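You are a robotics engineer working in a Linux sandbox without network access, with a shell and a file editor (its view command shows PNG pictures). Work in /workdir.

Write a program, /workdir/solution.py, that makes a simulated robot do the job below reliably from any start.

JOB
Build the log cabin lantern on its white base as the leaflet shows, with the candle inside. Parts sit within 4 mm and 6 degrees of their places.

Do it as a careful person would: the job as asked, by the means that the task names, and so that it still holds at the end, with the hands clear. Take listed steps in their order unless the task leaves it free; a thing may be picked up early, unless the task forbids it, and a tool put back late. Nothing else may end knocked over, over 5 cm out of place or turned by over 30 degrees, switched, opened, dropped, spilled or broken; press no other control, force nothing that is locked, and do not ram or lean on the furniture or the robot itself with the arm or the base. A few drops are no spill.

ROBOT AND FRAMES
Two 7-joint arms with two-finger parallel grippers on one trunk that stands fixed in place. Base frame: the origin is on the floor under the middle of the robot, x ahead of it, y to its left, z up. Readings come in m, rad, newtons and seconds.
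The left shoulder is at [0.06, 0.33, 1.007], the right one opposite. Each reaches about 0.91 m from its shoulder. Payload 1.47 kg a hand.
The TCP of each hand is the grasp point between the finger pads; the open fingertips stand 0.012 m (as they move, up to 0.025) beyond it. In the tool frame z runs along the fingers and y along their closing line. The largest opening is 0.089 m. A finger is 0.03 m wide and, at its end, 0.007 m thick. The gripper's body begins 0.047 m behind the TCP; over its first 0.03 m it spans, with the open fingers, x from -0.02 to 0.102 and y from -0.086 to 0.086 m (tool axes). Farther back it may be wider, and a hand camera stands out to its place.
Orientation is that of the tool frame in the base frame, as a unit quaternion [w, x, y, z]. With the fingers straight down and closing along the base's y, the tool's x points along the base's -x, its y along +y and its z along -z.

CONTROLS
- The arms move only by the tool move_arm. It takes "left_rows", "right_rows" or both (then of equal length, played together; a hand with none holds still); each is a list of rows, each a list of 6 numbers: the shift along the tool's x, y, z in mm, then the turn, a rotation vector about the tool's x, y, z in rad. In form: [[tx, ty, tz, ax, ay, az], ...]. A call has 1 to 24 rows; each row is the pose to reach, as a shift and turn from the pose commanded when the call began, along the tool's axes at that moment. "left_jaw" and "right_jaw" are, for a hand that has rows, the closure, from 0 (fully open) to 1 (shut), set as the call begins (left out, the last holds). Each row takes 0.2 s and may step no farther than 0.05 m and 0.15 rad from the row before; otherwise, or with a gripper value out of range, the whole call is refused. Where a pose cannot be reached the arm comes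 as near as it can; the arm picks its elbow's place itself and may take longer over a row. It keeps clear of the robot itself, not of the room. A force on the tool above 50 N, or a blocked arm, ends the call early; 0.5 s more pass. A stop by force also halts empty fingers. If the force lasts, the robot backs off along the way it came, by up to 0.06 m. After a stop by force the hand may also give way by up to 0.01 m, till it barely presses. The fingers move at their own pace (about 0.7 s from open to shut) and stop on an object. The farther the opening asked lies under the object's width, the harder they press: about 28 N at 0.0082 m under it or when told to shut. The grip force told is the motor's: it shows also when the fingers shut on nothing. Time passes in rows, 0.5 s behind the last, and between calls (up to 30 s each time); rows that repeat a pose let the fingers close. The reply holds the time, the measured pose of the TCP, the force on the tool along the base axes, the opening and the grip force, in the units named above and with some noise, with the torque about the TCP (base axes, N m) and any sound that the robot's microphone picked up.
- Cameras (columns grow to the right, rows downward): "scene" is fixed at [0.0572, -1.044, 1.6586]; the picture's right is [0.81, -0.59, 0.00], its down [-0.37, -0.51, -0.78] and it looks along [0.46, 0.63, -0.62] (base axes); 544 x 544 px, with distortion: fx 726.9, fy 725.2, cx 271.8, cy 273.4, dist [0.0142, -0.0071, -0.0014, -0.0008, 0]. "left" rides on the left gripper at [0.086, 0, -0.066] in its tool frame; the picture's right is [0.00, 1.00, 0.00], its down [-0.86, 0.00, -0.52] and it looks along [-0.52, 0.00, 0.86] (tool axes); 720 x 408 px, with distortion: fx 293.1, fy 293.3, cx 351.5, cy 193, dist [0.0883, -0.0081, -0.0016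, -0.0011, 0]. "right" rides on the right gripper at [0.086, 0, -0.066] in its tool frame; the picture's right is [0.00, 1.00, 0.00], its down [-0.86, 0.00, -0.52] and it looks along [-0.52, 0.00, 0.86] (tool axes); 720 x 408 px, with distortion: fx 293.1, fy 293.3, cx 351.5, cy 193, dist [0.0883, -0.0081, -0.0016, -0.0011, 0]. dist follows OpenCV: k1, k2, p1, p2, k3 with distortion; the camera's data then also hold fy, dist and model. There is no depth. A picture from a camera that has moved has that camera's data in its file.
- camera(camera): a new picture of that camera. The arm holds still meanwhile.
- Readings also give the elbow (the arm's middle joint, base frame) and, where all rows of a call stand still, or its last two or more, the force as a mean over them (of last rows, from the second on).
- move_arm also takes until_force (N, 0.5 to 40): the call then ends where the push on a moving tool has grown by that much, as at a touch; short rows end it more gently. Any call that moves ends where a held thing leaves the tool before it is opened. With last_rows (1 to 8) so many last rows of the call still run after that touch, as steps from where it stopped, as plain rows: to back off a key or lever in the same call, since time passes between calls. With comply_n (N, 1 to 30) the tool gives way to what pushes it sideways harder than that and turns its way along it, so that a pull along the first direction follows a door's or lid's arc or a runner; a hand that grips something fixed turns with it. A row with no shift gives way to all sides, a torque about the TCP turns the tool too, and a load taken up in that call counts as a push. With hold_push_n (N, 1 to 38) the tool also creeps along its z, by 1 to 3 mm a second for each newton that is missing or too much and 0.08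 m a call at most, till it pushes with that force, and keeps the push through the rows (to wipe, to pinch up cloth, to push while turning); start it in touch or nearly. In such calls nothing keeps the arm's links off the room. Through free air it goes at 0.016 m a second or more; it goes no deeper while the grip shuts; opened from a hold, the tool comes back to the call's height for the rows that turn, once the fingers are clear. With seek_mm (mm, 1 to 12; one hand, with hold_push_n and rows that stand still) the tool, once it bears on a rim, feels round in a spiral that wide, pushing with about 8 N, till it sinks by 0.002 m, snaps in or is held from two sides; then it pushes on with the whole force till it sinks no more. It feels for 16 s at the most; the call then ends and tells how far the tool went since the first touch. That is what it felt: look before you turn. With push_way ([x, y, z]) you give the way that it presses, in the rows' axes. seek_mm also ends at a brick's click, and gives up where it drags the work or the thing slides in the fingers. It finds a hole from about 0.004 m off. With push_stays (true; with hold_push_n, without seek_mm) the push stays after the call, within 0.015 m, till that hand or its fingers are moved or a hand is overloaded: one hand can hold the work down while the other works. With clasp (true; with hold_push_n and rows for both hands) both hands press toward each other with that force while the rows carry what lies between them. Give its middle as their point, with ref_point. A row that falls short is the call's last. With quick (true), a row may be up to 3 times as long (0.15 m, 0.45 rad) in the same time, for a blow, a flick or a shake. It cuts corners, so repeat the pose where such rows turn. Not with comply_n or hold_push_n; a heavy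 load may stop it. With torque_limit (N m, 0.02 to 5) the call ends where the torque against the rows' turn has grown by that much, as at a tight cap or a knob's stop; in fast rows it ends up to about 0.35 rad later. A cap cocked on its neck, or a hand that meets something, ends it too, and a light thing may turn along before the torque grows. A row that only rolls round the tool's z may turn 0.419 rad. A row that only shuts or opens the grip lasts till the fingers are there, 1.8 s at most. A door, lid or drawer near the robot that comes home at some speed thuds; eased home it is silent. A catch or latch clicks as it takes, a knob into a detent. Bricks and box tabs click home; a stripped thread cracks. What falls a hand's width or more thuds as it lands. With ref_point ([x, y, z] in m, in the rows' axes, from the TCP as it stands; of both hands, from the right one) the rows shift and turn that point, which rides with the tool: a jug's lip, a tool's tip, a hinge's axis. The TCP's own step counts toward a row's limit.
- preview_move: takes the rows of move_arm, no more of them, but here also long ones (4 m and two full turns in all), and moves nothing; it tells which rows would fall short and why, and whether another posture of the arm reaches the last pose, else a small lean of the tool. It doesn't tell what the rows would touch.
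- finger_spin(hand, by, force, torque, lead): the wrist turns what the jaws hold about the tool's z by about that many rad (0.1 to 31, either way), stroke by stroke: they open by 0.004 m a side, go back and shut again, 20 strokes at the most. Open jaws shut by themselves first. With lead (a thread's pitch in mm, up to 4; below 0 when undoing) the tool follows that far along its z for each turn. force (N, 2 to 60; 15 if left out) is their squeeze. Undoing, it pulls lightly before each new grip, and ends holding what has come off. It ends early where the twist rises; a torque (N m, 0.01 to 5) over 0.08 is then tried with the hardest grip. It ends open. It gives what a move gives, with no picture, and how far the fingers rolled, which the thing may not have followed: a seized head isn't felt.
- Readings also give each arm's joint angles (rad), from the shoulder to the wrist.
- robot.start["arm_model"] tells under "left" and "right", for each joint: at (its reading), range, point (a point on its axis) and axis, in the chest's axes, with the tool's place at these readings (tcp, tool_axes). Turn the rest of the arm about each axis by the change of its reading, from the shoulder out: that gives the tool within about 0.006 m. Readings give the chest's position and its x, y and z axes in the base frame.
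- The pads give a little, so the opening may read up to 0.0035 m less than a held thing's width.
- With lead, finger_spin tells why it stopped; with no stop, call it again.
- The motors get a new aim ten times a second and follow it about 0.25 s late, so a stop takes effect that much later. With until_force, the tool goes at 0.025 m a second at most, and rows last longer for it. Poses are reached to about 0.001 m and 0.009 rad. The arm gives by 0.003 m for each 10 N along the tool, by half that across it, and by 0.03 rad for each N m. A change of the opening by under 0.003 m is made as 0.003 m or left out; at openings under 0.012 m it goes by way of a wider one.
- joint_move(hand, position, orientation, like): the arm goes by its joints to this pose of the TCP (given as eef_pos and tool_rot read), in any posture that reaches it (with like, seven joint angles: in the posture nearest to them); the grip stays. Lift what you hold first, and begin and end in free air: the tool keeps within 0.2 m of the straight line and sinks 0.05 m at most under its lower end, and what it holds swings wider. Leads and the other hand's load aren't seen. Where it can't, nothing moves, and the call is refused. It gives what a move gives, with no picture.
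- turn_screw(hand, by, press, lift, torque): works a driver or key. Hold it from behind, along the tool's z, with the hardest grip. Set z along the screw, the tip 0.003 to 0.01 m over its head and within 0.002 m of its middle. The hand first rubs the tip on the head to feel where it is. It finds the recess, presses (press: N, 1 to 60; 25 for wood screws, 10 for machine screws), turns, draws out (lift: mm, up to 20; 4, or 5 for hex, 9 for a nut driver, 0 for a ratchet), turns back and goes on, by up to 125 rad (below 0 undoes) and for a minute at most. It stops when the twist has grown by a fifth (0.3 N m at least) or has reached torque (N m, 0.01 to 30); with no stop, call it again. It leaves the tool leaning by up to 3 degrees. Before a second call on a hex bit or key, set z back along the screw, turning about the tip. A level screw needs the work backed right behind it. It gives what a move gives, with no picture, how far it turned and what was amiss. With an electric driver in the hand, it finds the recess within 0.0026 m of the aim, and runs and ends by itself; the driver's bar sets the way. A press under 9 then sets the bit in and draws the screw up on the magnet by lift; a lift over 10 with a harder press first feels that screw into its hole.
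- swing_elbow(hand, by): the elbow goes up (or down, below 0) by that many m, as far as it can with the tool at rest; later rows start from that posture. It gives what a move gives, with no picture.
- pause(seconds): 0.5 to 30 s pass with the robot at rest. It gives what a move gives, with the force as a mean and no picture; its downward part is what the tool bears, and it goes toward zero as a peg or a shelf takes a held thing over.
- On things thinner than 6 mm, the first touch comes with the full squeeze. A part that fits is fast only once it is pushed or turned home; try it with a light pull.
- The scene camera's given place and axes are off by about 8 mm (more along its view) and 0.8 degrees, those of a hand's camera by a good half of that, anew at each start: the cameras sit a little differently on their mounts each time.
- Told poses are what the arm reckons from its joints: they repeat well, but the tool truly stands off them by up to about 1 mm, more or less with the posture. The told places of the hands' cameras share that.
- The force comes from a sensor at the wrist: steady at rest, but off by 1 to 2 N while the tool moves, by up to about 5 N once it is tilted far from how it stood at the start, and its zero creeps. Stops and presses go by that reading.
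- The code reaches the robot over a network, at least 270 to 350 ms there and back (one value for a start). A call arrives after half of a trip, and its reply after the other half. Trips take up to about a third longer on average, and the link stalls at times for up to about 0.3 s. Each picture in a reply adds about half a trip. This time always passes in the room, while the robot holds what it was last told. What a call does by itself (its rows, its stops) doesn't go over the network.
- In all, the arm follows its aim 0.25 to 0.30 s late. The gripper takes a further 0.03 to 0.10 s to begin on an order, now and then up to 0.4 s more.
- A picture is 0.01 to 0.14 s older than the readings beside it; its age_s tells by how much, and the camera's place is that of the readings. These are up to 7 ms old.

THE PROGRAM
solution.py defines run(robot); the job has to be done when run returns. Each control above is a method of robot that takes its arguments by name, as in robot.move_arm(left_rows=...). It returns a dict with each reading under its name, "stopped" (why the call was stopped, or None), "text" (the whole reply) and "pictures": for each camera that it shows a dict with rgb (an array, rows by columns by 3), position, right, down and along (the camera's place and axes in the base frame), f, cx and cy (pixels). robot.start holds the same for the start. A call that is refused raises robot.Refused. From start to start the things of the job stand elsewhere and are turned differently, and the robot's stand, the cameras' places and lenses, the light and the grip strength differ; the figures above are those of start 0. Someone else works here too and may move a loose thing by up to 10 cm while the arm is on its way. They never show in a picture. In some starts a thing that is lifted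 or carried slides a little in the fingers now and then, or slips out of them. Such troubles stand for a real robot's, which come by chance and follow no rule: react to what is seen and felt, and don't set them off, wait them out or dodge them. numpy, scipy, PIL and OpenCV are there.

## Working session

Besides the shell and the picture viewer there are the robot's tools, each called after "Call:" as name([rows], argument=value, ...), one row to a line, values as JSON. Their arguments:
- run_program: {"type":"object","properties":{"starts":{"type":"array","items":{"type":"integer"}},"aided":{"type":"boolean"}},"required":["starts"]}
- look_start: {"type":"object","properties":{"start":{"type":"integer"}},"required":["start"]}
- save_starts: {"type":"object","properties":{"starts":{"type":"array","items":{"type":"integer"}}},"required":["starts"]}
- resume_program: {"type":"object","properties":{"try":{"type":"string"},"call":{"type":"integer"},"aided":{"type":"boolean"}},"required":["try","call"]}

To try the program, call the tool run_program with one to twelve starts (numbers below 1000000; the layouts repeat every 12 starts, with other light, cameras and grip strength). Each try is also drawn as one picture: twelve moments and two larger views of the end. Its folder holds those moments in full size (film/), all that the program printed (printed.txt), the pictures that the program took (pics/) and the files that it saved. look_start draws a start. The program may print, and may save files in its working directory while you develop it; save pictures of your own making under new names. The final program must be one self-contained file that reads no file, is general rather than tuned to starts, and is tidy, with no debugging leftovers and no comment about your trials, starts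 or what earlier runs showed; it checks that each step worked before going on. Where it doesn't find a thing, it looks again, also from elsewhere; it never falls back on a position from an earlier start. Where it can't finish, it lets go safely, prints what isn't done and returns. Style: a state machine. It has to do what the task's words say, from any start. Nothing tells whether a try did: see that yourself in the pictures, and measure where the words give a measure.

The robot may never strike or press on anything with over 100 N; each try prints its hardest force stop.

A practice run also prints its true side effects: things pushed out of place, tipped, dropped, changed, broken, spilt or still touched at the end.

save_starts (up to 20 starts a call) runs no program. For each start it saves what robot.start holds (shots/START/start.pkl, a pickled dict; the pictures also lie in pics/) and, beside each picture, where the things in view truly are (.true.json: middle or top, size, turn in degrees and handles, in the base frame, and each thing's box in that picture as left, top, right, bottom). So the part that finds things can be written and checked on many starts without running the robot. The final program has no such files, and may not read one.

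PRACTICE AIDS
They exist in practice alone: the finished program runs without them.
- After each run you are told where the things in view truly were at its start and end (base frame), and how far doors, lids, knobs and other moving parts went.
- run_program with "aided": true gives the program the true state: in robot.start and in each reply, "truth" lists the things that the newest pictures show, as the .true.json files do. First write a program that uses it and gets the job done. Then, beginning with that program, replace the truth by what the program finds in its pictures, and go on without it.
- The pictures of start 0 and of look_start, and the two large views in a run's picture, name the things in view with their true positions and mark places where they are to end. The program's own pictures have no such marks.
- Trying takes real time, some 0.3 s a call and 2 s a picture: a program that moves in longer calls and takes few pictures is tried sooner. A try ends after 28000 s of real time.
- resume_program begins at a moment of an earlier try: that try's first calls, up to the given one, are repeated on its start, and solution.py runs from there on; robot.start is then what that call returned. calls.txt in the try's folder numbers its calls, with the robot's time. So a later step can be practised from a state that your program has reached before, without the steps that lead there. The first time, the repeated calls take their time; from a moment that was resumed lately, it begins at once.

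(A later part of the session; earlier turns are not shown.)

View /workdir/w/a.png

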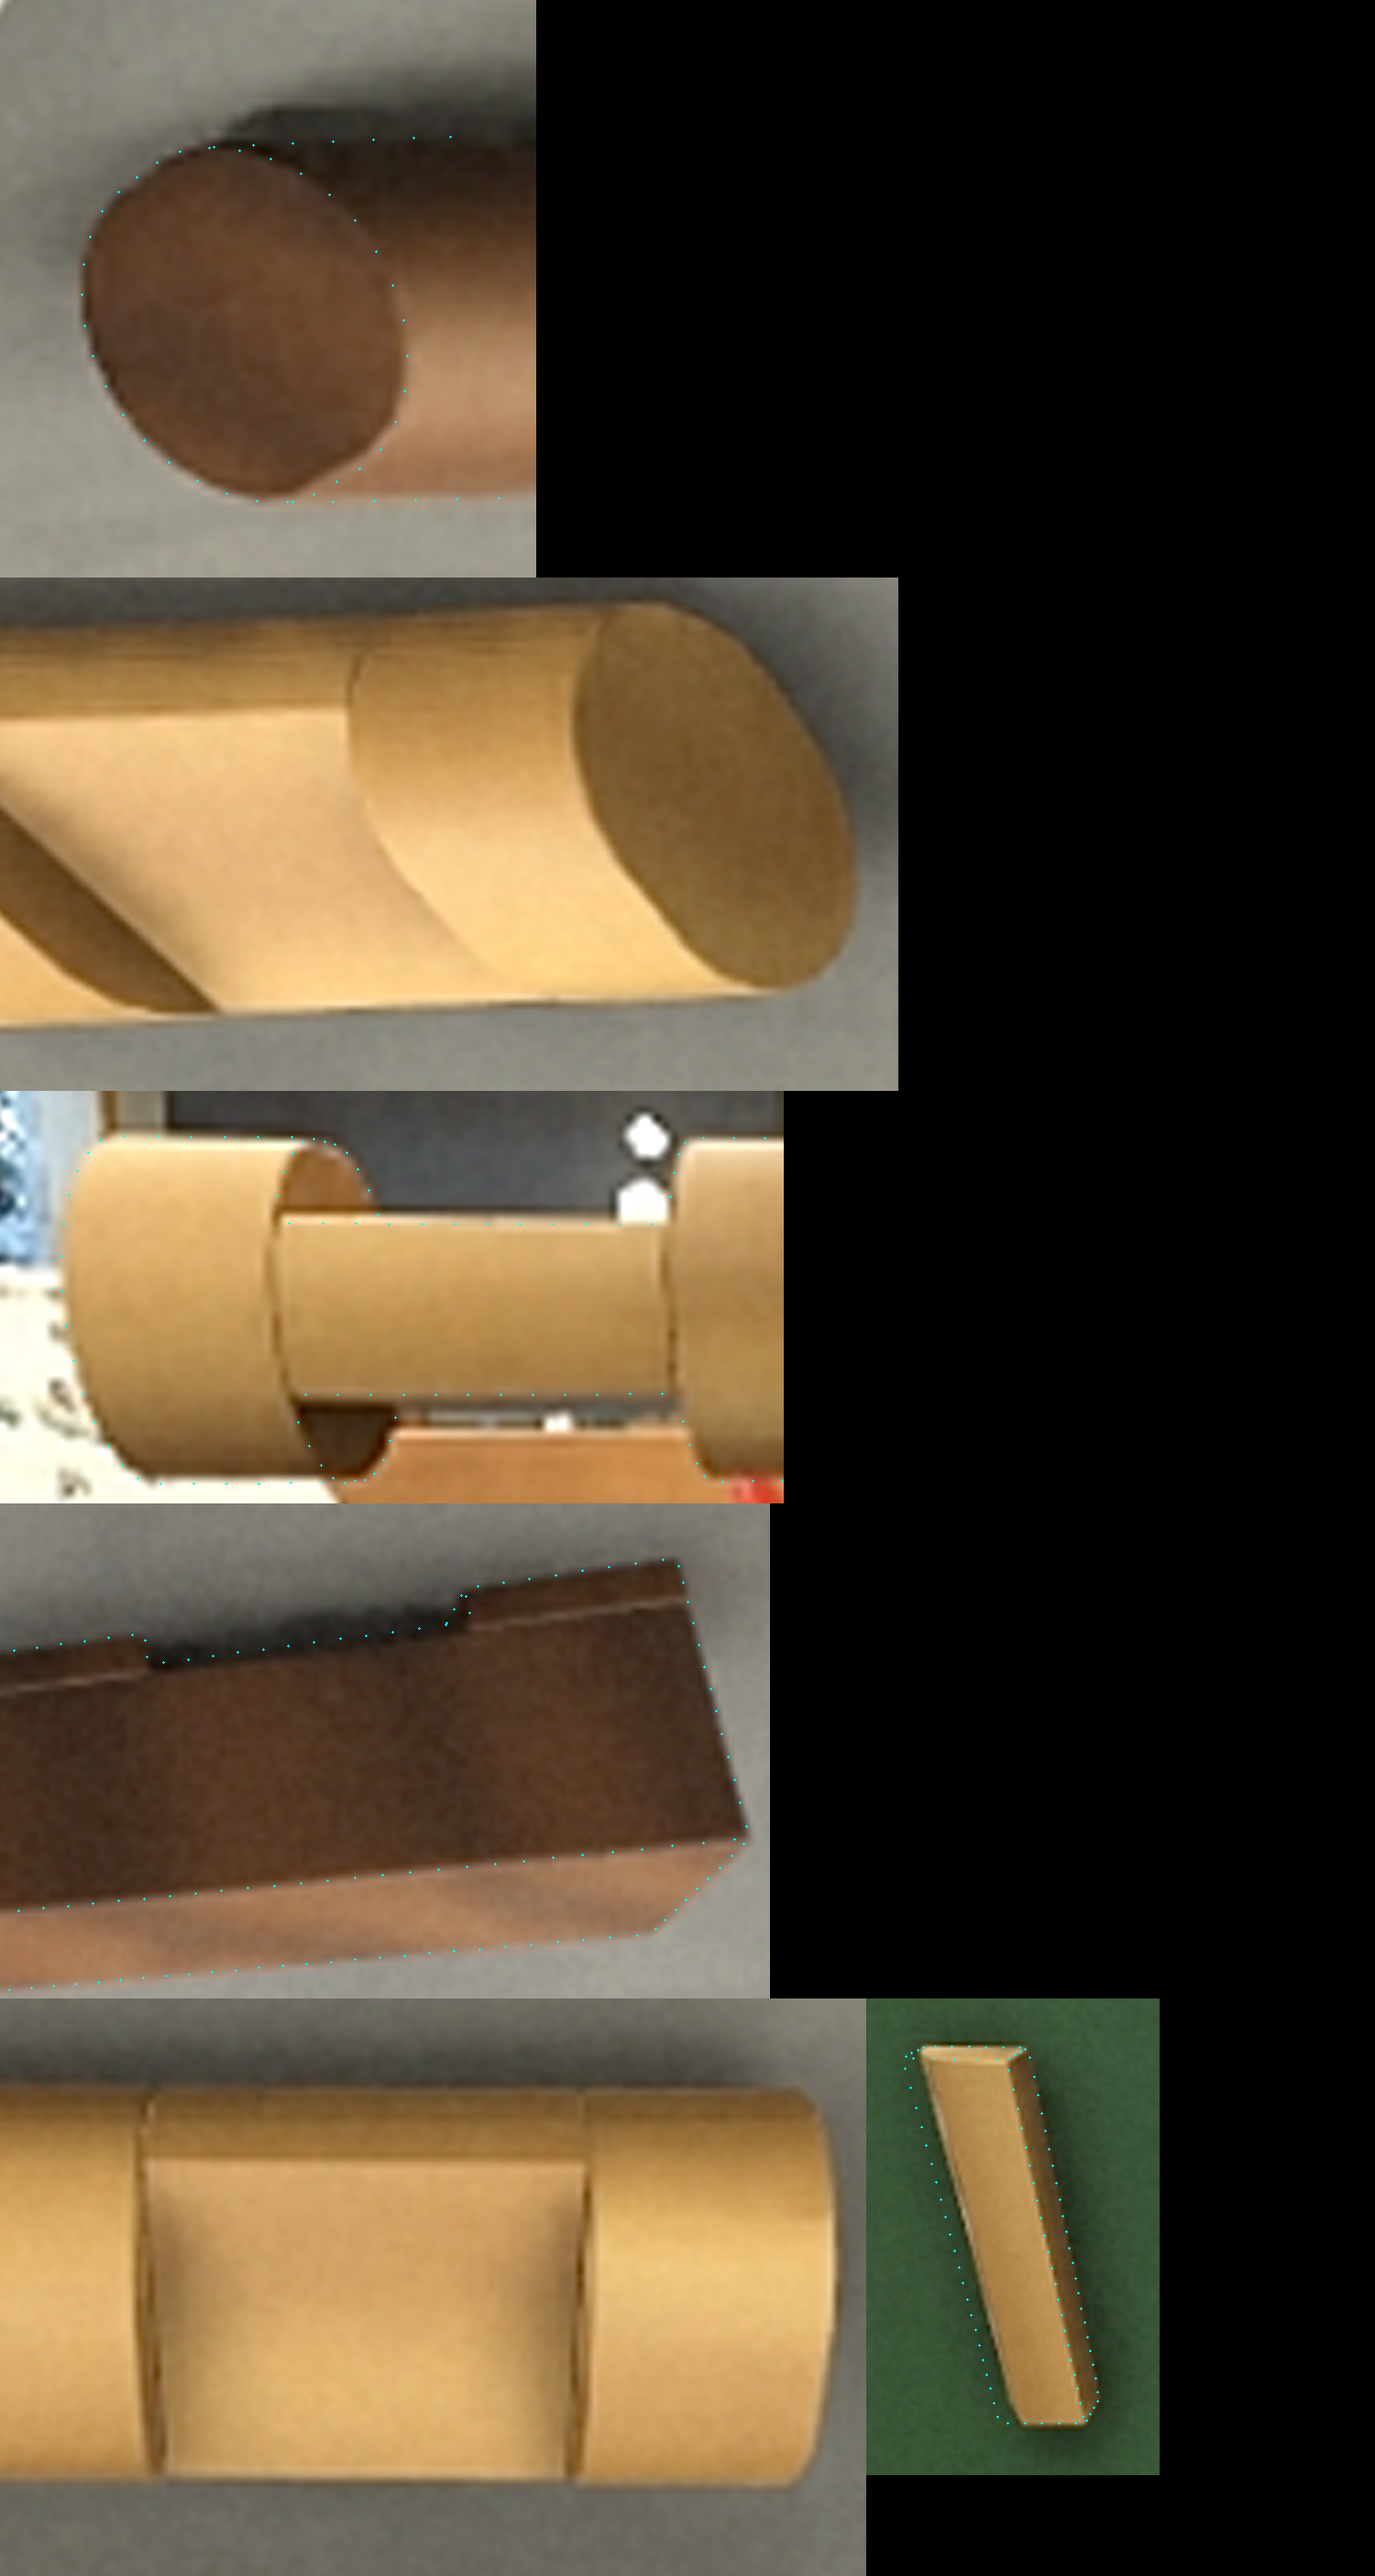

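```bash
cd /workdir; ls -la . src w runs shots; cat src/a_geometry.py
```

```text
.:
total 36
drwxr-xr-x  8 agent agent 4096 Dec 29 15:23 .
drwxr-xr-x 22 root  root  4096 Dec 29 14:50 ..
drwxr-xr-x  2 agent agent 4096 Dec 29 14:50 pics
drwxr-xr-x  7 agent agent 4096 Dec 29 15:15 runs
drwxr-xr-x 14 agent agent 4096 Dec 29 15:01 shots
-rw-r--r--  1 agent agent 3868 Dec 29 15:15 solution.py
drwxr-xr-x  2 agent agent 4096 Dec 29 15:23 src
drwxr-xr-x  3 agent agent 4096 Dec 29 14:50 start0
drwxr-xr-x  2 agent agent 4096 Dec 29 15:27 w

runs:
total 28
drwxr-xr-x 7 agent agent 4096 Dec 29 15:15 .
drwxr-xr-x 8 agent agent 4096 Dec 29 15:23 ..
drwxr-xr-x 4 agent agent 4096 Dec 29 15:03 002_start0
drwxr-xr-x 4 agent agent 4096 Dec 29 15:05 003_start7
drwxr-xr-x 4 agent agent 4096 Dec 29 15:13 004_start7
drwxr-xr-x 4 agent agent 4096 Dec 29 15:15 005_start7
drwxr-xr-x 4 agent agent 4096 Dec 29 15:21 006_start7

shots:
total 56
drwxr-xr-x 14 agent agent 4096 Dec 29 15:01 .
drwxr-xr-x  8 agent agent 4096 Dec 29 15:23 ..
drwxr-xr-x  3 agent agent 4096 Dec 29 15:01 0
drwxr-xr-x  3 agent agent 4096 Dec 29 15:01 1
drwxr-xr-x  3 agent agent 4096 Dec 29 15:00 10
drwxr-xr-x  3 agent agent 4096 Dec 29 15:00 11
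drwxr-xr-x  3 agent agent 4096 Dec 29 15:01 2
drwxr-xr-x  3 agent agent 4096 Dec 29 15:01 3
drwxr-xr-x  3 agent agent 4096 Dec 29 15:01 4
drwxr-xr-x  3 agent agent 4096 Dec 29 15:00 5
drwxr-xr-x  3 agent agent 4096 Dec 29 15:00 6
drwxr-xr-x  3 agent agent 4096 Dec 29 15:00 7
drwxr-xr-x  3 agent agent 4096 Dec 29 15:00 8
drwxr-xr-x  3 agent agent 4096 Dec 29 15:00 9

src:
total 16
drwxr-xr-x 2 agent agent 4096 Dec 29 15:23 .
drwxr-xr-x 8 agent agent 4096 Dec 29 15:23 ..
-rw-r--r-- 1 agent agent 6683 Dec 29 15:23 a_geometry.py

w:
total 13944
drwxr-xr-x 2 agent agent    4096 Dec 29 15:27 .
drwxr-xr-x 8 agent agent    4096 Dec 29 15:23 ..
-rw-r--r-- 1 agent agent 1775873 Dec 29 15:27 a.png
-rw-r--r-- 1 agent agent 5280522 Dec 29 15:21 b.png
-rw-r--r-- 1 agent agent 1316259 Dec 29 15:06 c.png
-rw-r--r-- 1 agent agent    5273 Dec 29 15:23 cal7.pkl
-rw-r--r-- 1 agent agent   10950 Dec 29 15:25 cal7b.pkl
-rw-r--r-- 1 agent agent   10943 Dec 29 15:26 cal7c.pkl
-rw-r--r-- 1 agent agent   10973 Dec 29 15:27 cal7d.pkl
-rw-r--r-- 1 agent agent    7172 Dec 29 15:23 fit0.py
-rw-r--r-- 1 agent agent     420 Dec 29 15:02 geo.py
-rw-r--r-- 1 agent agent     857 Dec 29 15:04 kin0.py
-rw-r--r-- 1 agent agent    2145 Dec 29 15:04 lib0.py
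-rw-r--r-- 1 agent agent 2902309 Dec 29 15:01 m0.png
-rw-r--r-- 1 agent agent 2892125 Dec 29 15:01 m1.png
-rw-r--r-- 1 agent agent     670 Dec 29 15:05 mont.py
-rw-r--r-- 1 agent agent    4237 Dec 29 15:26 shapes_fit.py
-rw-r--r-- 1 agent agent     851 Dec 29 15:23 t1.py
-rw-r--r-- 1 agent agent    1226 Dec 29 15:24 t2.py
-rw-r--r-- 1 agent agent    2716 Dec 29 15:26 t3.py
import itertools
from dataclasses import dataclass

import cv2
import numpy as np
from scipy import ndimage
from scipy.spatial import ConvexHull
from scipy.spatial.transform import Rotation

# --------------------------------------------------------------------------------------
# Poses (4 x 4 matrices; all lengths in this program are in mm)
# --------------------------------------------------------------------------------------

EX, EY, EZ = np.eye(3)


def unit(v):
    return v / np.maximum(np.linalg.norm(v, axis=-1, keepdims=True), 1e-12)


def pose(position=(0, 0, 0), rotation=None):
    result = np.eye(4)
    result[:3, 3] = position
    if rotation is not None:
        result[:3, :3] = rotation
    return result


def turn(axis, degrees):
    return pose(rotation=cv2.Rodrigues(np.radians(degrees) * np.asarray(axis, float))[0])


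def inverse(t):
    return pose(-t[:3, :3].T @ t[:3, 3], t[:3, :3].T)


def apply(t, points):
    return points @ t[:3, :3].T + t[:3, 3]


def to_twist(t):
    """A pose as its shift (mm) and its rotation vector (rad)."""
    return np.r_[t[:3, 3], Rotation.from_matrix(t[:3, :3]).as_rotvec()]


def from_twist(twist):
    return pose(twist[:3], cv2.Rodrigues(np.array(twist[3:], float))[0])


def between(a, b, share):
    return a @ from_twist(share * to_twist(inverse(a) @ b))


def apart(a, b):
    """Distance (mm) and angle (degrees) between two poses."""
    cosine = (np.sum(a[:3, :3] * b[:3, :3]) - 1) / 2
    return np.linalg.norm(a[:3, 3] - b[:3, 3]), np.degrees(np.arccos(np.clip(cosine, -1, 1)))


def shifted(t, by):
    return pose(by) @ t


def heading(t):
    return np.degrees(np.arctan2(t[1, 0], t[0, 0]))


# --------------------------------------------------------------------------------------
# Shapes: unions of convex solids, with the edges that a camera can see on them
# --------------------------------------------------------------------------------------


class Solid:
    """The convex hull of some points, in one colour."""

    def __init__(self, points, colour):
        points = np.asarray(points, float)
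        hull = ConvexHull(points)
        _, first, face = np.unique(np.round(hull.equations, 4) + 0.0, axis=0,
                                   return_index=True, return_inverse=True)
        face = face.ravel()
        self.colour = colour
        self.corners = points[hull.vertices]
        self.normals, self.offsets = hull.equations[first, :3], hull.equations[first, 3]
        self.middle = (self.corners.min(0) + self.corners.max(0)) / 2
        self.radius = np.linalg.norm(self.corners - self.middle, axis=1).max()
        self.edges = [(*points[np.delete(hull.simplices[i], k)], *self.normals[face[[i, j]]])
                      for i, beside in enumerate(hull.neighbors) for k, j in enumerate(beside)
                      if j > i and face[i] != face[j]]

    def distance(self, points):
        """Signed distance of points from the solid (a little short beside its edges)."""
        return (points @ self.normals.T + self.offsets).max(-1)

    def entry(self, eye, rays, skin=0.0):
        """Where each ray from the eye enters the solid, in ray lengths (inf where it misses)."""
        rate = rays @ self.normals.T
        rate[np.abs(rate) < 1e-9] = 1e-9
        cut = -(self.normals @ eye + self.offsets - skin) / rate
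        near = np.where(rate < 0, cut, -np.inf).max(1)
        far = np.where(rate > 0, cut, np.inf).min(1)
        return np.where((near < far) & (far > 0), near, np.inf)


class Shape:
    """Solids, and marks (closed lines on a face, each with that face's normal)."""

    SPACING = 2.0
    SHARP = np.cos(np.radians(35))

    def __init__(self, solids, marks=()):
        self.solids = solids
        self.corners = np.vstack([s.corners for s in solids])
        self.middle = (self.corners.min(0) + self.corners.max(0)) / 2
        self.radius = np.linalg.norm(self.corners - self.middle, axis=1).max()
        rows = [self._true_edges(solid) for solid in solids]
        for line, normal in marks:
            samples = self._sample([(a, b, normal, normal) for a, b in zip(line, np.roll(line, 1, 0))])
            rows.append(np.c_[samples, np.ones(len(samples)), np.full(len(samples), -1)])
        rows = np.vstack(rows)
        self.points, self.tangents, self.left, self.right = np.split(rows[:, :12], 4, axis=1)
        self.sharp, self.colour = rows[:, 12] > 0, rows[:, 13].astype(int)

    def _sample(self, edges):
        rows = []
        for a, b, left, right in edges:
            count = max(1, round(np.linalg.norm(b - a) / self.SPACING))
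            points = a + np.outer((np.arange(count) + 0.5) / count, b - a)
            rows.append(np.c_[points, np.tile(np.r_[unit(b - a), left, right], (count, 1))])
        return np.vstack(rows)

    def _true_edges(self, solid):
        """The solid's edges, less those that a neighbour buries or continues flush."""
        rows = self._sample(solid.edges)
        points, left, right = rows[:, :3], rows[:, 6:9], rows[:, 9:12]
        sharp = np.sum(left * right, 1) < self.SHARP
        others = [s for s in self.solids if s is not solid]
        kin = [s for s in others if s.colour == solid.colour]

        def filled(way, among):
            probes = points + 0.25 * unit(way)
            return np.any([s.distance(probes) < 0 for s in among] + [np.zeros(len(points), bool)], axis=0)

        outside = filled(left + right, others)
        flush = (filled(left - 0.4 * right, kin) | filled(right - 0.4 * left, kin)) & ~outside
        buried = filled(left - right, others) & filled(right - left, others) & outside
        keep = np.where(sharp, ~flush & ~buried, ~outside)
        return np.c_[rows, sharp, np.full(len(rows), solid.colour)][keep]

    def distance(self, points):
        return np.min([s.distance(points) for s in self.solids], axis=0)


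def box(x, y, z):
    return np.array(list(itertools.product(x, y, z)), float)


def rounded_box(x, y, z, radius):
    angles = np.radians([0, 30, 60, 90])
    ball = radius * np.array([(np.cos(a) * np.cos(b), np.sin(a) * np.cos(b), np.sin(b))
                              for a in angles for b in angles[:3]] + [(0, 0, 1)])
    signs = box(*[(-1, 1)] * 3)
    return np.vstack([corner + sign * (ball - radius) for corner, sign in zip(box(x, y, z), signs)])


def circle(radius, z, at=(0, 0), sides=32):
    a = np.arange(sides) * 2 * np.pi / sides
    return np.c_[at[0] + radius * np.cos(a), at[1] + radius * np.sin(a), np.full(sides, z)]


def turned(profile, at=(0, 0), sides=32):
    """Points of a round body from its (radius, z) profile."""
    return np.vstack([circle(radius, z, at, sides) for radius, z in profile])
```

```bash
cd /workdir; cat w/shapes_fit.py; cat w/fit0.py; cat w/kin0.py; cat w/lib0.py
```

```text
TABLE, WHITE, PALE, DARK, RED, GREEN, CREAM, GREY, GOLD, BLACK = range(10)
D=dict(r=11.5,flat=11.0,neck=5.5,notch=24.,Ll=190.,Ls=150.,nl=70.,ns=50.,
 bl=290.,bw=170.,bh=16.,bx=35.,br=2.0,ring_o=24.,ring_i=20.,ring_h=6.,pegx=145.,pegy=48.,pegr=4.,pegh=14.,sill_h=11.0,sill_l=150.,sill_n=50.,sill_x=70.,sill_w=24.,sill_neck=5.5,
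 gl=86.,gt=11.,gn=50.,gnw=24.,gnd=5.5,gex=80.,gez=20.5,gpx=10.5,gpz=66.,gsz=52.,gkx=83.5,gkz=26.,gkz2=24.5,gwin=12.,gwz=29.,
 rl=98.,rw=9.,rh=26.,rn=70.,rnw=25.,rnd=3.,rpx=0.,rpr=4.,rph=40.,
 ol=100.,ow=40.5,oz0=6.,oz1=11.,oz2=23.,sl=65.,sw=7.,sy=0.,cl0=45.,cl1=57.,cl2=54.,cw=25.,
 cr=19.,ch=18.,fr=3.5,fz=25.,fh=36.,
 mr=12.,mR=14.,mz=37.,mh=42.,mi=5.5,
 tr=12.,tz0=14.,tR=21.,tz1=22.,t1r=13.,t1z=32.,t2r=17.,t2z=41.,t3r=10.,t3z=52.,t4r=13.,t4z=60.,th=84.,t2y=43.,t4y=61.)
def log_section(r,low,high):
    a=np.linspace(np.arcsin(max(-1,low/r)),np.arcsin(min(1,high/r)),max(3,int(np.ceil((high-low)/1.6))+1))
    half=np.c_[r*np.cos(a),r*np.sin(a)]
    return np.vstack([half,half*[-1,1]])
def log_pieces(length,at,w,r,low,high,neck):
    cuts=[-length/2,-at-w/2,-at+w/2,at-w/2,at+w/2,length/2]
    out=[]
    for i,(a,b) in enumerate(zip(cuts,cuts[1:])):
        sec=log_section(r,max(low,-neck),neck) if i%2 else log_section(r,low,high)
        out.append(np.array([(x,y,z) for x in (a,b) for y,z in sec]))
    return out
def prism(prof,t): return np.array([(x,y,z) for x,z in prof for y in (-t,t)],float)
def make(kind,d=D):
    g=type('o',(),d)
    if kind in('dark','pale','short'):
        L,n=(g.Ls,g.ns) if kind=='short' else (g.Ll,g.nl)
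        return Shape([Solid(p+[0,0,11],DARK if kind=='dark' else PALE) for p in log_pieces(L,n,g.notch,g.r,-g.flat,g.flat,g.neck)])
    if kind=='base':
        S=[Solid(rounded_box((-g.bl/2,g.bl/2),(-g.bw/2,g.bw/2),(0,g.bh),g.br),WHITE)]
        for s in(-1,1):
            S+=[Solid(apply(pose((-g.bx+s*g.sill_x,0,g.bh))@turn(EZ,90),p),DARK) for p in log_pieces(g.sill_l,g.sill_n,g.sill_w,g.r,0,g.sill_h,g.sill_neck)]
            S.append(Solid(turned([(g.pegr,g.bh),(g.pegr,g.bh+g.pegh-2),(g.pegr-1.5,g.bh+g.pegh)],(g.pegx-g.bx,s*g.pegy),16),PALE))
        S.append(Solid(turned([(g.ring_o,g.bh),(g.ring_o,g.bh+g.ring_h)],(-g.bx,0)),GOLD))
        return Shape(S,[(circle(g.ring_i,g.bh+g.ring_h,(-g.bx,0)),EZ)])
    if kind=='gable':
        S=[prism([(-g.gn+g.gnw/2,0),(g.gn-g.gnw/2,0),(-g.gn+g.gnw/2,g.gnd),(g.gn-g.gnw/2,g.gnd)],g.gt),
           prism([(-g.gpx,g.gnd),(g.gpx,g.gnd),(-g.gpx,g.gsz),(g.gpx,g.gsz)],g.gt)]
        for s in(-1,1):
            for pr in ([(g.gn+g.gnw/2,0),(g.gl,0),(g.gn+g.gnw/2,g.gnd),(g.gl,g.gnd)],[(g.gpx,g.gnd),(g.gex,g.gnd),(g.gex,g.gez),(g.gpx,g.gpz)],[(g.gex,g.gnd),(g.gl,g.gnd),(g.gl,g.gkz2),(g.gkx,g.gkz),(g.gex,g.gez)]):
                S.append(prism(pr,g.gt)*[s,1,1])
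        M=[(np.array([(x*g.gwin,s*g.gt,g.gwz+z*g.gwin) for x,z in((-1,-1),(1,-1),(1,1),(-1,1))]),s*EY) for s in(-1,1)]
        return Shape([Solid(p,RED) for p in S],M)
    if kind=='ridge':
        y=(-g.rw,g.rw)
        S=[box((-g.rl,g.rl),y,(g.rnd,g.rh))]+[box(x,y,(0,g.rnd)) for x in((-g.rl,-g.rn-g.rnw/2),(-g.rn+g.rnw/2,g.rn-g.rnw/2),(g.rn+g.rnw/2,g.rl))]
        return Shape([Solid(p,DARK) for p in S]+[Solid(turned([(g.rpr,g.rh),(g.rpr,g.rph-2),(g.rpr-1.5,g.rph)],(g.rpx,0),16),PALE)])
    if kind=='board':
        S=[Solid(box((-g.ol,g.ol),(-g.ow,g.ow),(g.oz0,g.oz1)),GREEN),Solid(rounded_box((-g.sl,g.sl),(g.sy-g.sw,g.sy+g.sw),(g.oz1-2,g.oz2),1.5),WHITE)]
        for s in(-1,1): S.append(Solid(prism([(g.cl0,0),(g.cl2,0),(g.cl1,g.oz0),(g.cl0,g.oz0)],g.cw)*[s,1,1],PALE))
        return Shape(S)
    if kind=='candle':
        return Shape([Solid(turned([(g.cr,0),(g.cr,g.ch)]),CREAM),Solid(turned([(2,g.ch),(g.fr,g.fz),(1,g.fh)],sides=12),GOLD)])
    if kind=='chimney':
        return Shape([Solid(turned([(g.mr,0),(g.mr,g.mz)]),GREY),Solid(turned([(g.mR,g.mz),(g.mR,g.mh)]),GREY)],[(circle(g.mi,g.mh,sides=24),EZ)])
    if kind=='tree':
        return Shape([Solid(turned([(g.tr,0),(g.tr,g.tz0)]),DARK),Solid(turned([(g.tR,g.tz0),(g.tR,g.tz1),(g.t1r,g.t1z)]),GREEN),
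          Solid(turned([(g.t1r,g.t1z),(g.t2r,g.t2z),(g.t2r,g.t2y),(g.t3r,g.t3z)]),GREEN),Solid(turned([(g.t3r,g.t3z),(g.t4r,g.t4z),(g.t4r,g.t4y),(1.2,g.th)]),GREEN)])
import json,glob,os,pickle,time
exec(open('/workdir/src/a_geometry.py').read())
exec(open('/workdir/w/shapes_fit.py').read())
np.set_printoptions(precision=2,suppress=True,linewidth=170)
class Un:
    def __init__(s,T,sigma): s.pose=T.copy(); s.ref=T.copy(); s.sigma=np.array(sigma,float)*[1,1,1,*[np.pi/180]*3]
class Body(Un):
    def __init__(s,kind,T,sigma=(20,20,.05,.02,.02,10)): super().__init__(T,sigma); s.kind=kind
SH={k:make(k) for k in 'base dark pale short gable ridge board candle chimney tree'.split()}
class View:
    def __init__(s,f,mount,slack=(.6,.6,.6,.08,.08,.08)):
        p=json.load(open(f+'.json')); s.name=f; s.rgb=cv2.imread(f+'.png')[:,:,::-1].copy(); s.img=cv2.GaussianBlur(s.rgb.astype(np.float32),(0,0),0.6)
        U,_,Vt=np.linalg.svd(np.array([p['right'],p['down'],p['along']]).T)
        s.told=pose(np.array(p['position'])*1000,U@Vt); s.p=p; s.mount=mount; s.slack=Un(np.eye(4),slack)
        s.dark=cv2.dilate(cv2.morphologyEx(((s.img.max(2)<62)&(np.ptp(s.img,axis=2)<14)).astype(np.uint8),cv2.MORPH_OPEN,np.ones((9,9))),np.ones((11,11)))>0
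    @property
    def pose(s): return s.told@s.slack.pose@s.mount.pose
    def proj(s,X):
        c=apply(inverse(s.pose),X); z=np.maximum(c[:,2],1e-3); x=c[:,0]/z;y=c[:,1]/z; r2=np.minimum(x*x+y*y,4); k1,k2,p1,p2,k3=s.p['dist']
        g=1+r2*(k1+r2*(k2+r2*k3))
        return np.c_[s.p['f']*(x*g+2*p1*x*y+p2*(r2+2*x*x))+s.p['cx'],s.p['fy']*(y*g+p1*(r2+2*y*y)+2*p2*x*y)+s.p['cy']]
def visible(v,b,others):
    sh=SH[b.kind]; eye=apply(inverse(b.pose),v.pose[:3,3]); d=eye-sh.points
    a=np.sum(d*sh.left,1);c=np.sum(d*sh.right,1)
    idx=np.flatnonzero((a*c<0)|(sh.sharp&(a>0)&(c>0)))
    X=apply(b.pose,sh.points[idx]); uv=v.proj(X)
    ok=(uv[:,0]>4)&(uv[:,0]<715)&(uv[:,1]>4)&(uv[:,1]<403)&(apply(inverse(v.pose),X)[:,2]>20)
    idx,X,uv=idx[ok],X[ok],uv[ok]
    ok=~v.dark[uv[:,1].astype(int),uv[:,0].astype(int)]; idx,X=idx[ok],X[ok]
    for o in others:
        if not len(idx): break
        Ti=inverse(o.pose); e=apply(Ti,v.pose[:3,3]); r=apply(Ti,X)-e; L=np.linalg.norm(r,axis=1); so=SH[o.kind]
        near=np.linalg.norm(np.cross(r,so.middle-e),axis=1)/L<so.radius
        hid=np.zeros(len(idx),bool)
        if near.any():
            for s in so.solids: hid[near]|=s.entry(e,r[near],-0.08)<1-0.3/L[near]
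        idx,X=idx[~hid],X[~hid]
    return idx,X
def measure(v,b,others,reach):
    idx,X=visible(v,b,others)
    if len(idx)<5: return None
    sh=SH[b.kind]; uv=v.proj(X); J=np.stack([(v.proj(X+0.1*e)-uv)/0.1 for e in np.eye(3)],2)
    t=np.einsum('nij,nj->ni',J,sh.tangents[idx]@b.pose[:3,:3].T); tl=np.linalg.norm(t,axis=1); t=unit(t); n=t[:,::-1]*[1,-1]
    s=np.arange(-reach-1,reach+1.01,0.5)
    prof=0
    for k in(-1,0,1):
        q=(uv[:,None]+s[None,:,None]*n[:,None]+k*t[:,None]).astype(np.float32); prof=prof+cv2.remap(v.img,q[...,0],q[...,1],cv2.INTER_CUBIC,borderMode=cv2.BORDER_REPLICATE)/3
    g=np.linalg.norm(prof[:,2:]-prof[:,:-2],axis=2); s=s[1:-1]
    pk=(g[:,1:-1]>=g[:,:-2])&(g[:,1:-1]>g[:,2:]); sc=np.where(pk,g[:,1:-1]*np.exp(-0.5*(s[1:-1]/(0.6*reach))**2),0)
    k=sc.argmax(1)+1; i=np.arange(len(k)); a,m,c=g[i,k-1],g[i,k],g[i,k+1]
    r=s[k]+0.25*(a-c)/np.minimum(a-2*m+c,-1e-6)
    w=np.clip((m-5)/15,0,1)*(sc.max(1)>0)*np.minimum(1,tl*2/3)
    return dict(idx=idx,X=X,uv=uv,n=n,r=np.where(w>0,r,0),w=w,G=np.einsum('ni,nij->nj',n,J))
def jac(T,X,G):
    x=apply(inverse(T),X); g=G@T[:3,:3]; return np.c_[g,np.cross(x,g)]
def solve(obs,reaches,dims=(),verbose=True):
    for reach in reaches:
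        un=[]
        for v,bs in obs:
            for u in [v.mount,v.slack]+bs:
                if u not in un: un.append(u)
        N=6*len(un)+len(dims); H=np.zeros((N,N)); g=np.zeros(N); tot=[]
        disp={}
        for j,k in enumerate(dims):
            d2=dict(D); d2[k]+=0.05
            for kind in {b.kind for _,bs in obs for b in bs}:
                if k not in USES[kind]: continue
                a,c=SH[kind],make(kind,d2)
                from scipy.spatial import cKDTree
                F=lambda q:np.c_[q.points,3*np.abs(q.tangents),3*(q.left+q.right)]
                _,nn=cKDTree(F(c)).query(F(a)); e=c.points[nn]-a.points; e-=a.tangents*np.sum(e*a.tangents,1,keepdims=True); e/=0.05; e[np.linalg.norm(e,axis=1)>2.5]=0
                disp[kind,j]=e
        for v,bs in obs:
            for b in bs:
                m=measure(v,b,bs,reach)
                if m is None: continue
                cols=np.r_[tuple(6*un.index(u)+np.arange(6) for u in(b,v.mount,v.slack))]
                J=np.c_[jac(b.pose,m['X'],m['G']),-jac(v.pose,m['X'],m['G']),-jac(v.told@v.slack.pose,m['X'],m['G'])]
                for j in range(len(dims)):
                    if (b.kind,j) in disp: J=np.c_[J,np.sum((disp[b.kind,j][m['idx']]@b.pose[:3,:3].T)*m['G'],1)]; cols=np.r_[cols,6*len(un)+j]
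                w=m['w']/(1+(m['r']/(0.3*reach))**2)
                H[np.ix_(cols,cols)]+=J.T@(J*w[:,None]); g[cols]+=J.T@(w*m['r']); tot.append(np.c_[m['r'],m['w']])
        for i,u in enumerate(un):
            sl=slice(6*i,6*i+6); H[sl,sl]+=np.diag(u.sigma**-2); g[sl]-=to_twist(inverse(u.ref)@u.pose)/u.sigma**2
        for j,k in enumerate(dims): H[6*len(un)+j,6*len(un)+j]+=1.0
        x=np.linalg.solve(H,g)
        for i,u in enumerate(un): u.pose=u.pose@from_twist(x[6*i:6*i+6])
        for j,k in enumerate(dims): D[k]+=float(np.clip(x[6*len(un)+j],-1,1))
        if dims:
            for k in SH: SH[k]=make(k)
        tot=np.vstack(tot)
        if verbose: print('reach',reach,'n',len(tot),'med',np.median(np.abs(tot[tot[:,1]>.3,0])).round(3),flush=True)
class Rec(dict):
    pass
USES={}
for kind in SH:
    USES[kind]=set()
    for k in D:
        pass
_log={'r','flat','neck','notch','Ll','Ls','nl','ns'}
USES=dict(dark=_log,pale=_log,short=_log,base={k for k in D if k[0]=='b' or k[:4] in('ring','sill') or k[:3]=='peg'}|{'r'},gable={k for k in D if k[0]=='g'},ridge={k for k in D if k[0]=='r' and k[:4]!='ring' and k!='r'},
  board={'ol','ow','oz0','oz1','oz2','sl','sw','sy','cl0','cl1','cl2','cw'},candle={'cr','ch','fr','fz','fh'},chimney={k for k in D if k[0]=='m'},tree={k for k in D if k[0]=='t'})
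def draw(v,bs,f=2,crop=None):
    im=cv2.resize((255*(v.rgb[:,:,::-1]/255.)**0.8).astype(np.uint8),None,fx=f,fy=f,interpolation=cv2.INTER_CUBIC)
    for b in bs:
        idx,X=visible(v,b,bs)
        for u in v.proj(X): cv2.circle(im,tuple(np.round((u+.5)*f-.5).astype(int).tolist()),1,(255,255,0),-1)
    if crop: im=im[crop[2]*f:crop[3]*f,crop[0]*f:crop[1]*f]
    return im
def P(x,y,yaw,z=740): return pose((x,y,z))@turn(EZ,yaw)
def scene7():
    return [Body('base',P(721,-65,-91)),Body('candle',P(575,59,0)),Body('dark',P(654,218,-92)),Body('dark',P(819,198,-104)),
 Body('short',P(572,-244,-4)),Body('short',P(600,-295,0)),Body('short',P(594,-350,5)),Body('short',P(596,-416,2)),
 Body('pale',P(545,224,-90)),Body('pale',P(698,235,-90)),Body('pale',P(593,234,-93)),Body('pale',P(750,241,-85)),
 Body('gable',P(601,397,-5)),Body('gable',P(759,-495,-5)),Body('ridge',P(877,-295,-69)),Body('board',P(553,-90,-94)),Body('board',P(742,-336,-80)),
 Body('chimney',P(874,362,0)),Body('tree',P(618,-537,0)),Body('tree',P(546,-479,0))]
import numpy as np, pickle
from scipy.spatial.transform import Rotation as Rot
np.set_printoptions(precision=4,suppress=True,linewidth=160)
s=pickle.load(open('shots/0/start.pkl','rb'))
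def fk(m,q):
    R=np.eye(3); t=np.zeros(3); pts=[]; axs=[]
    for a,p,q0,qi in zip(m['axis'],m['point'],m['at'],q):
        a=np.array(a);a/=np.linalg.norm(a);p=np.array(p)
        pts.append(R@p+t); axs.append(R@a)
        Ri=Rot.from_rotvec(a*(qi-q0)).as_matrix()
        t=t+R@(p-Ri@p); R=R@Ri
    return R@np.array(m['tcp'])+t, R@np.array(m['tool_axes']).T, np.array(pts),np.array(axs)
for h in ('left','right'):
    m=s['arm_model'][h]
    p,R,pts,axs=fk(m,np.zeros(7))
    print(h,p,'\n',R,'\n',pts,'\n',axs)
    for q4 in (-0.05,0,0.1,0.2,0.3,0.4,0.5,0.6,0.8,1.0):
        q=np.zeros(7);q[3]=q4
        _,_,pts,_=fk(m,q); print(q4,np.linalg.norm(pts[5]-pts[0]))
import numpy as np, cv2, pickle, json, time
from scipy.spatial.transform import Rotation as Rot
def quat_R(q): return Rot.from_quat([q[1],q[2],q[3],q[0]]).as_matrix()
def R_quat(R):
    q=Rot.from_matrix(R).as_quat(); return [float(q[3]),float(q[0]),float(q[1]),float(q[2])]
DOWN=np.diag([-1.,1,-1])
def rz(a): return Rot.from_rotvec([0,0,a]).as_matrix()
def ry(a): return Rot.from_rotvec([0,a,0]).as_matrix()
def rx(a): return Rot.from_rotvec([a,0,0]).as_matrix()
class Arm:
    def __init__(s,robot,h):
        s.robot=robot; s.h=h; s.r=robot.start; s.sync()
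    def sync(s):
        s.p=np.array(s.r[s.h+'_eef_pos']); s.R=quat_R(s.r[s.h+'_tool_rot'])
    def go(s,p,R=None,jaw=None,step=0.04,turn=0.14,hold=0,**kw):
        p=np.array(p,float); R=s.R if R is None else R
        p0,R0=s.p,s.R
        w=Rot.from_matrix(R0.T@R).as_rotvec()
        n=max(1,int(np.ceil(max(np.linalg.norm(p-p0)/step,np.linalg.norm(w)/turn))))
        poses=[(p0+(p-p0)*i/n,R0@Rot.from_rotvec(w*i/n).as_matrix()) for i in range(1,n+1)]+[(p,R)]*hold
        while poses:
            ch,poses=poses[:24],poses[24:]
            rows=[[float(v) for v in np.r_[s.R.T@(a-s.p)*1000,Rot.from_matrix(s.R.T@b).as_rotvec()]] for a,b in ch]
            k={s.h+'_rows':rows}
            if jaw is not None: k[s.h+'_jaw']=jaw
            s.r=s.robot.move_arm(**k,**kw)
            s.p,s.R=ch[-1]
            if s.r['stopped']:
                print('stopped',s.r['stopped']); s.sync(); break
        e=np.array(s.r[s.h+'_eef_pos'])-p
        if np.linalg.norm(e)>0.004: print('SHORT',s.r['text'][:400]); s.sync()
        print(s.h,'go',np.round(p,4),'err',np.round(e*1000,1),'rot',np.round(Rot.from_matrix(quat_R(s.r[s.h+'_tool_rot'])@R.T).as_rotvec(),3),'q',s.r[s.h+'_joint angles'],'t',s.r['t'],list(s.r['pictures']))
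        return s.r
    def pic(s):
        return s.robot.camera(camera=s.h)['pictures'][s.h]
    def campose(s,c,target,yaw=0.0):
        d=np.array(target)-np.array(c); d/=np.linalg.norm(d)
        az=np.arctan2(d[1],d[0]); tilt=np.arccos(-d[2])-np.arcsin(0.5162)
        R=rz(az)@ry(-tilt)@DOWN
        return np.array(c)-R@np.array([0.086,0,-0.066]),R
```

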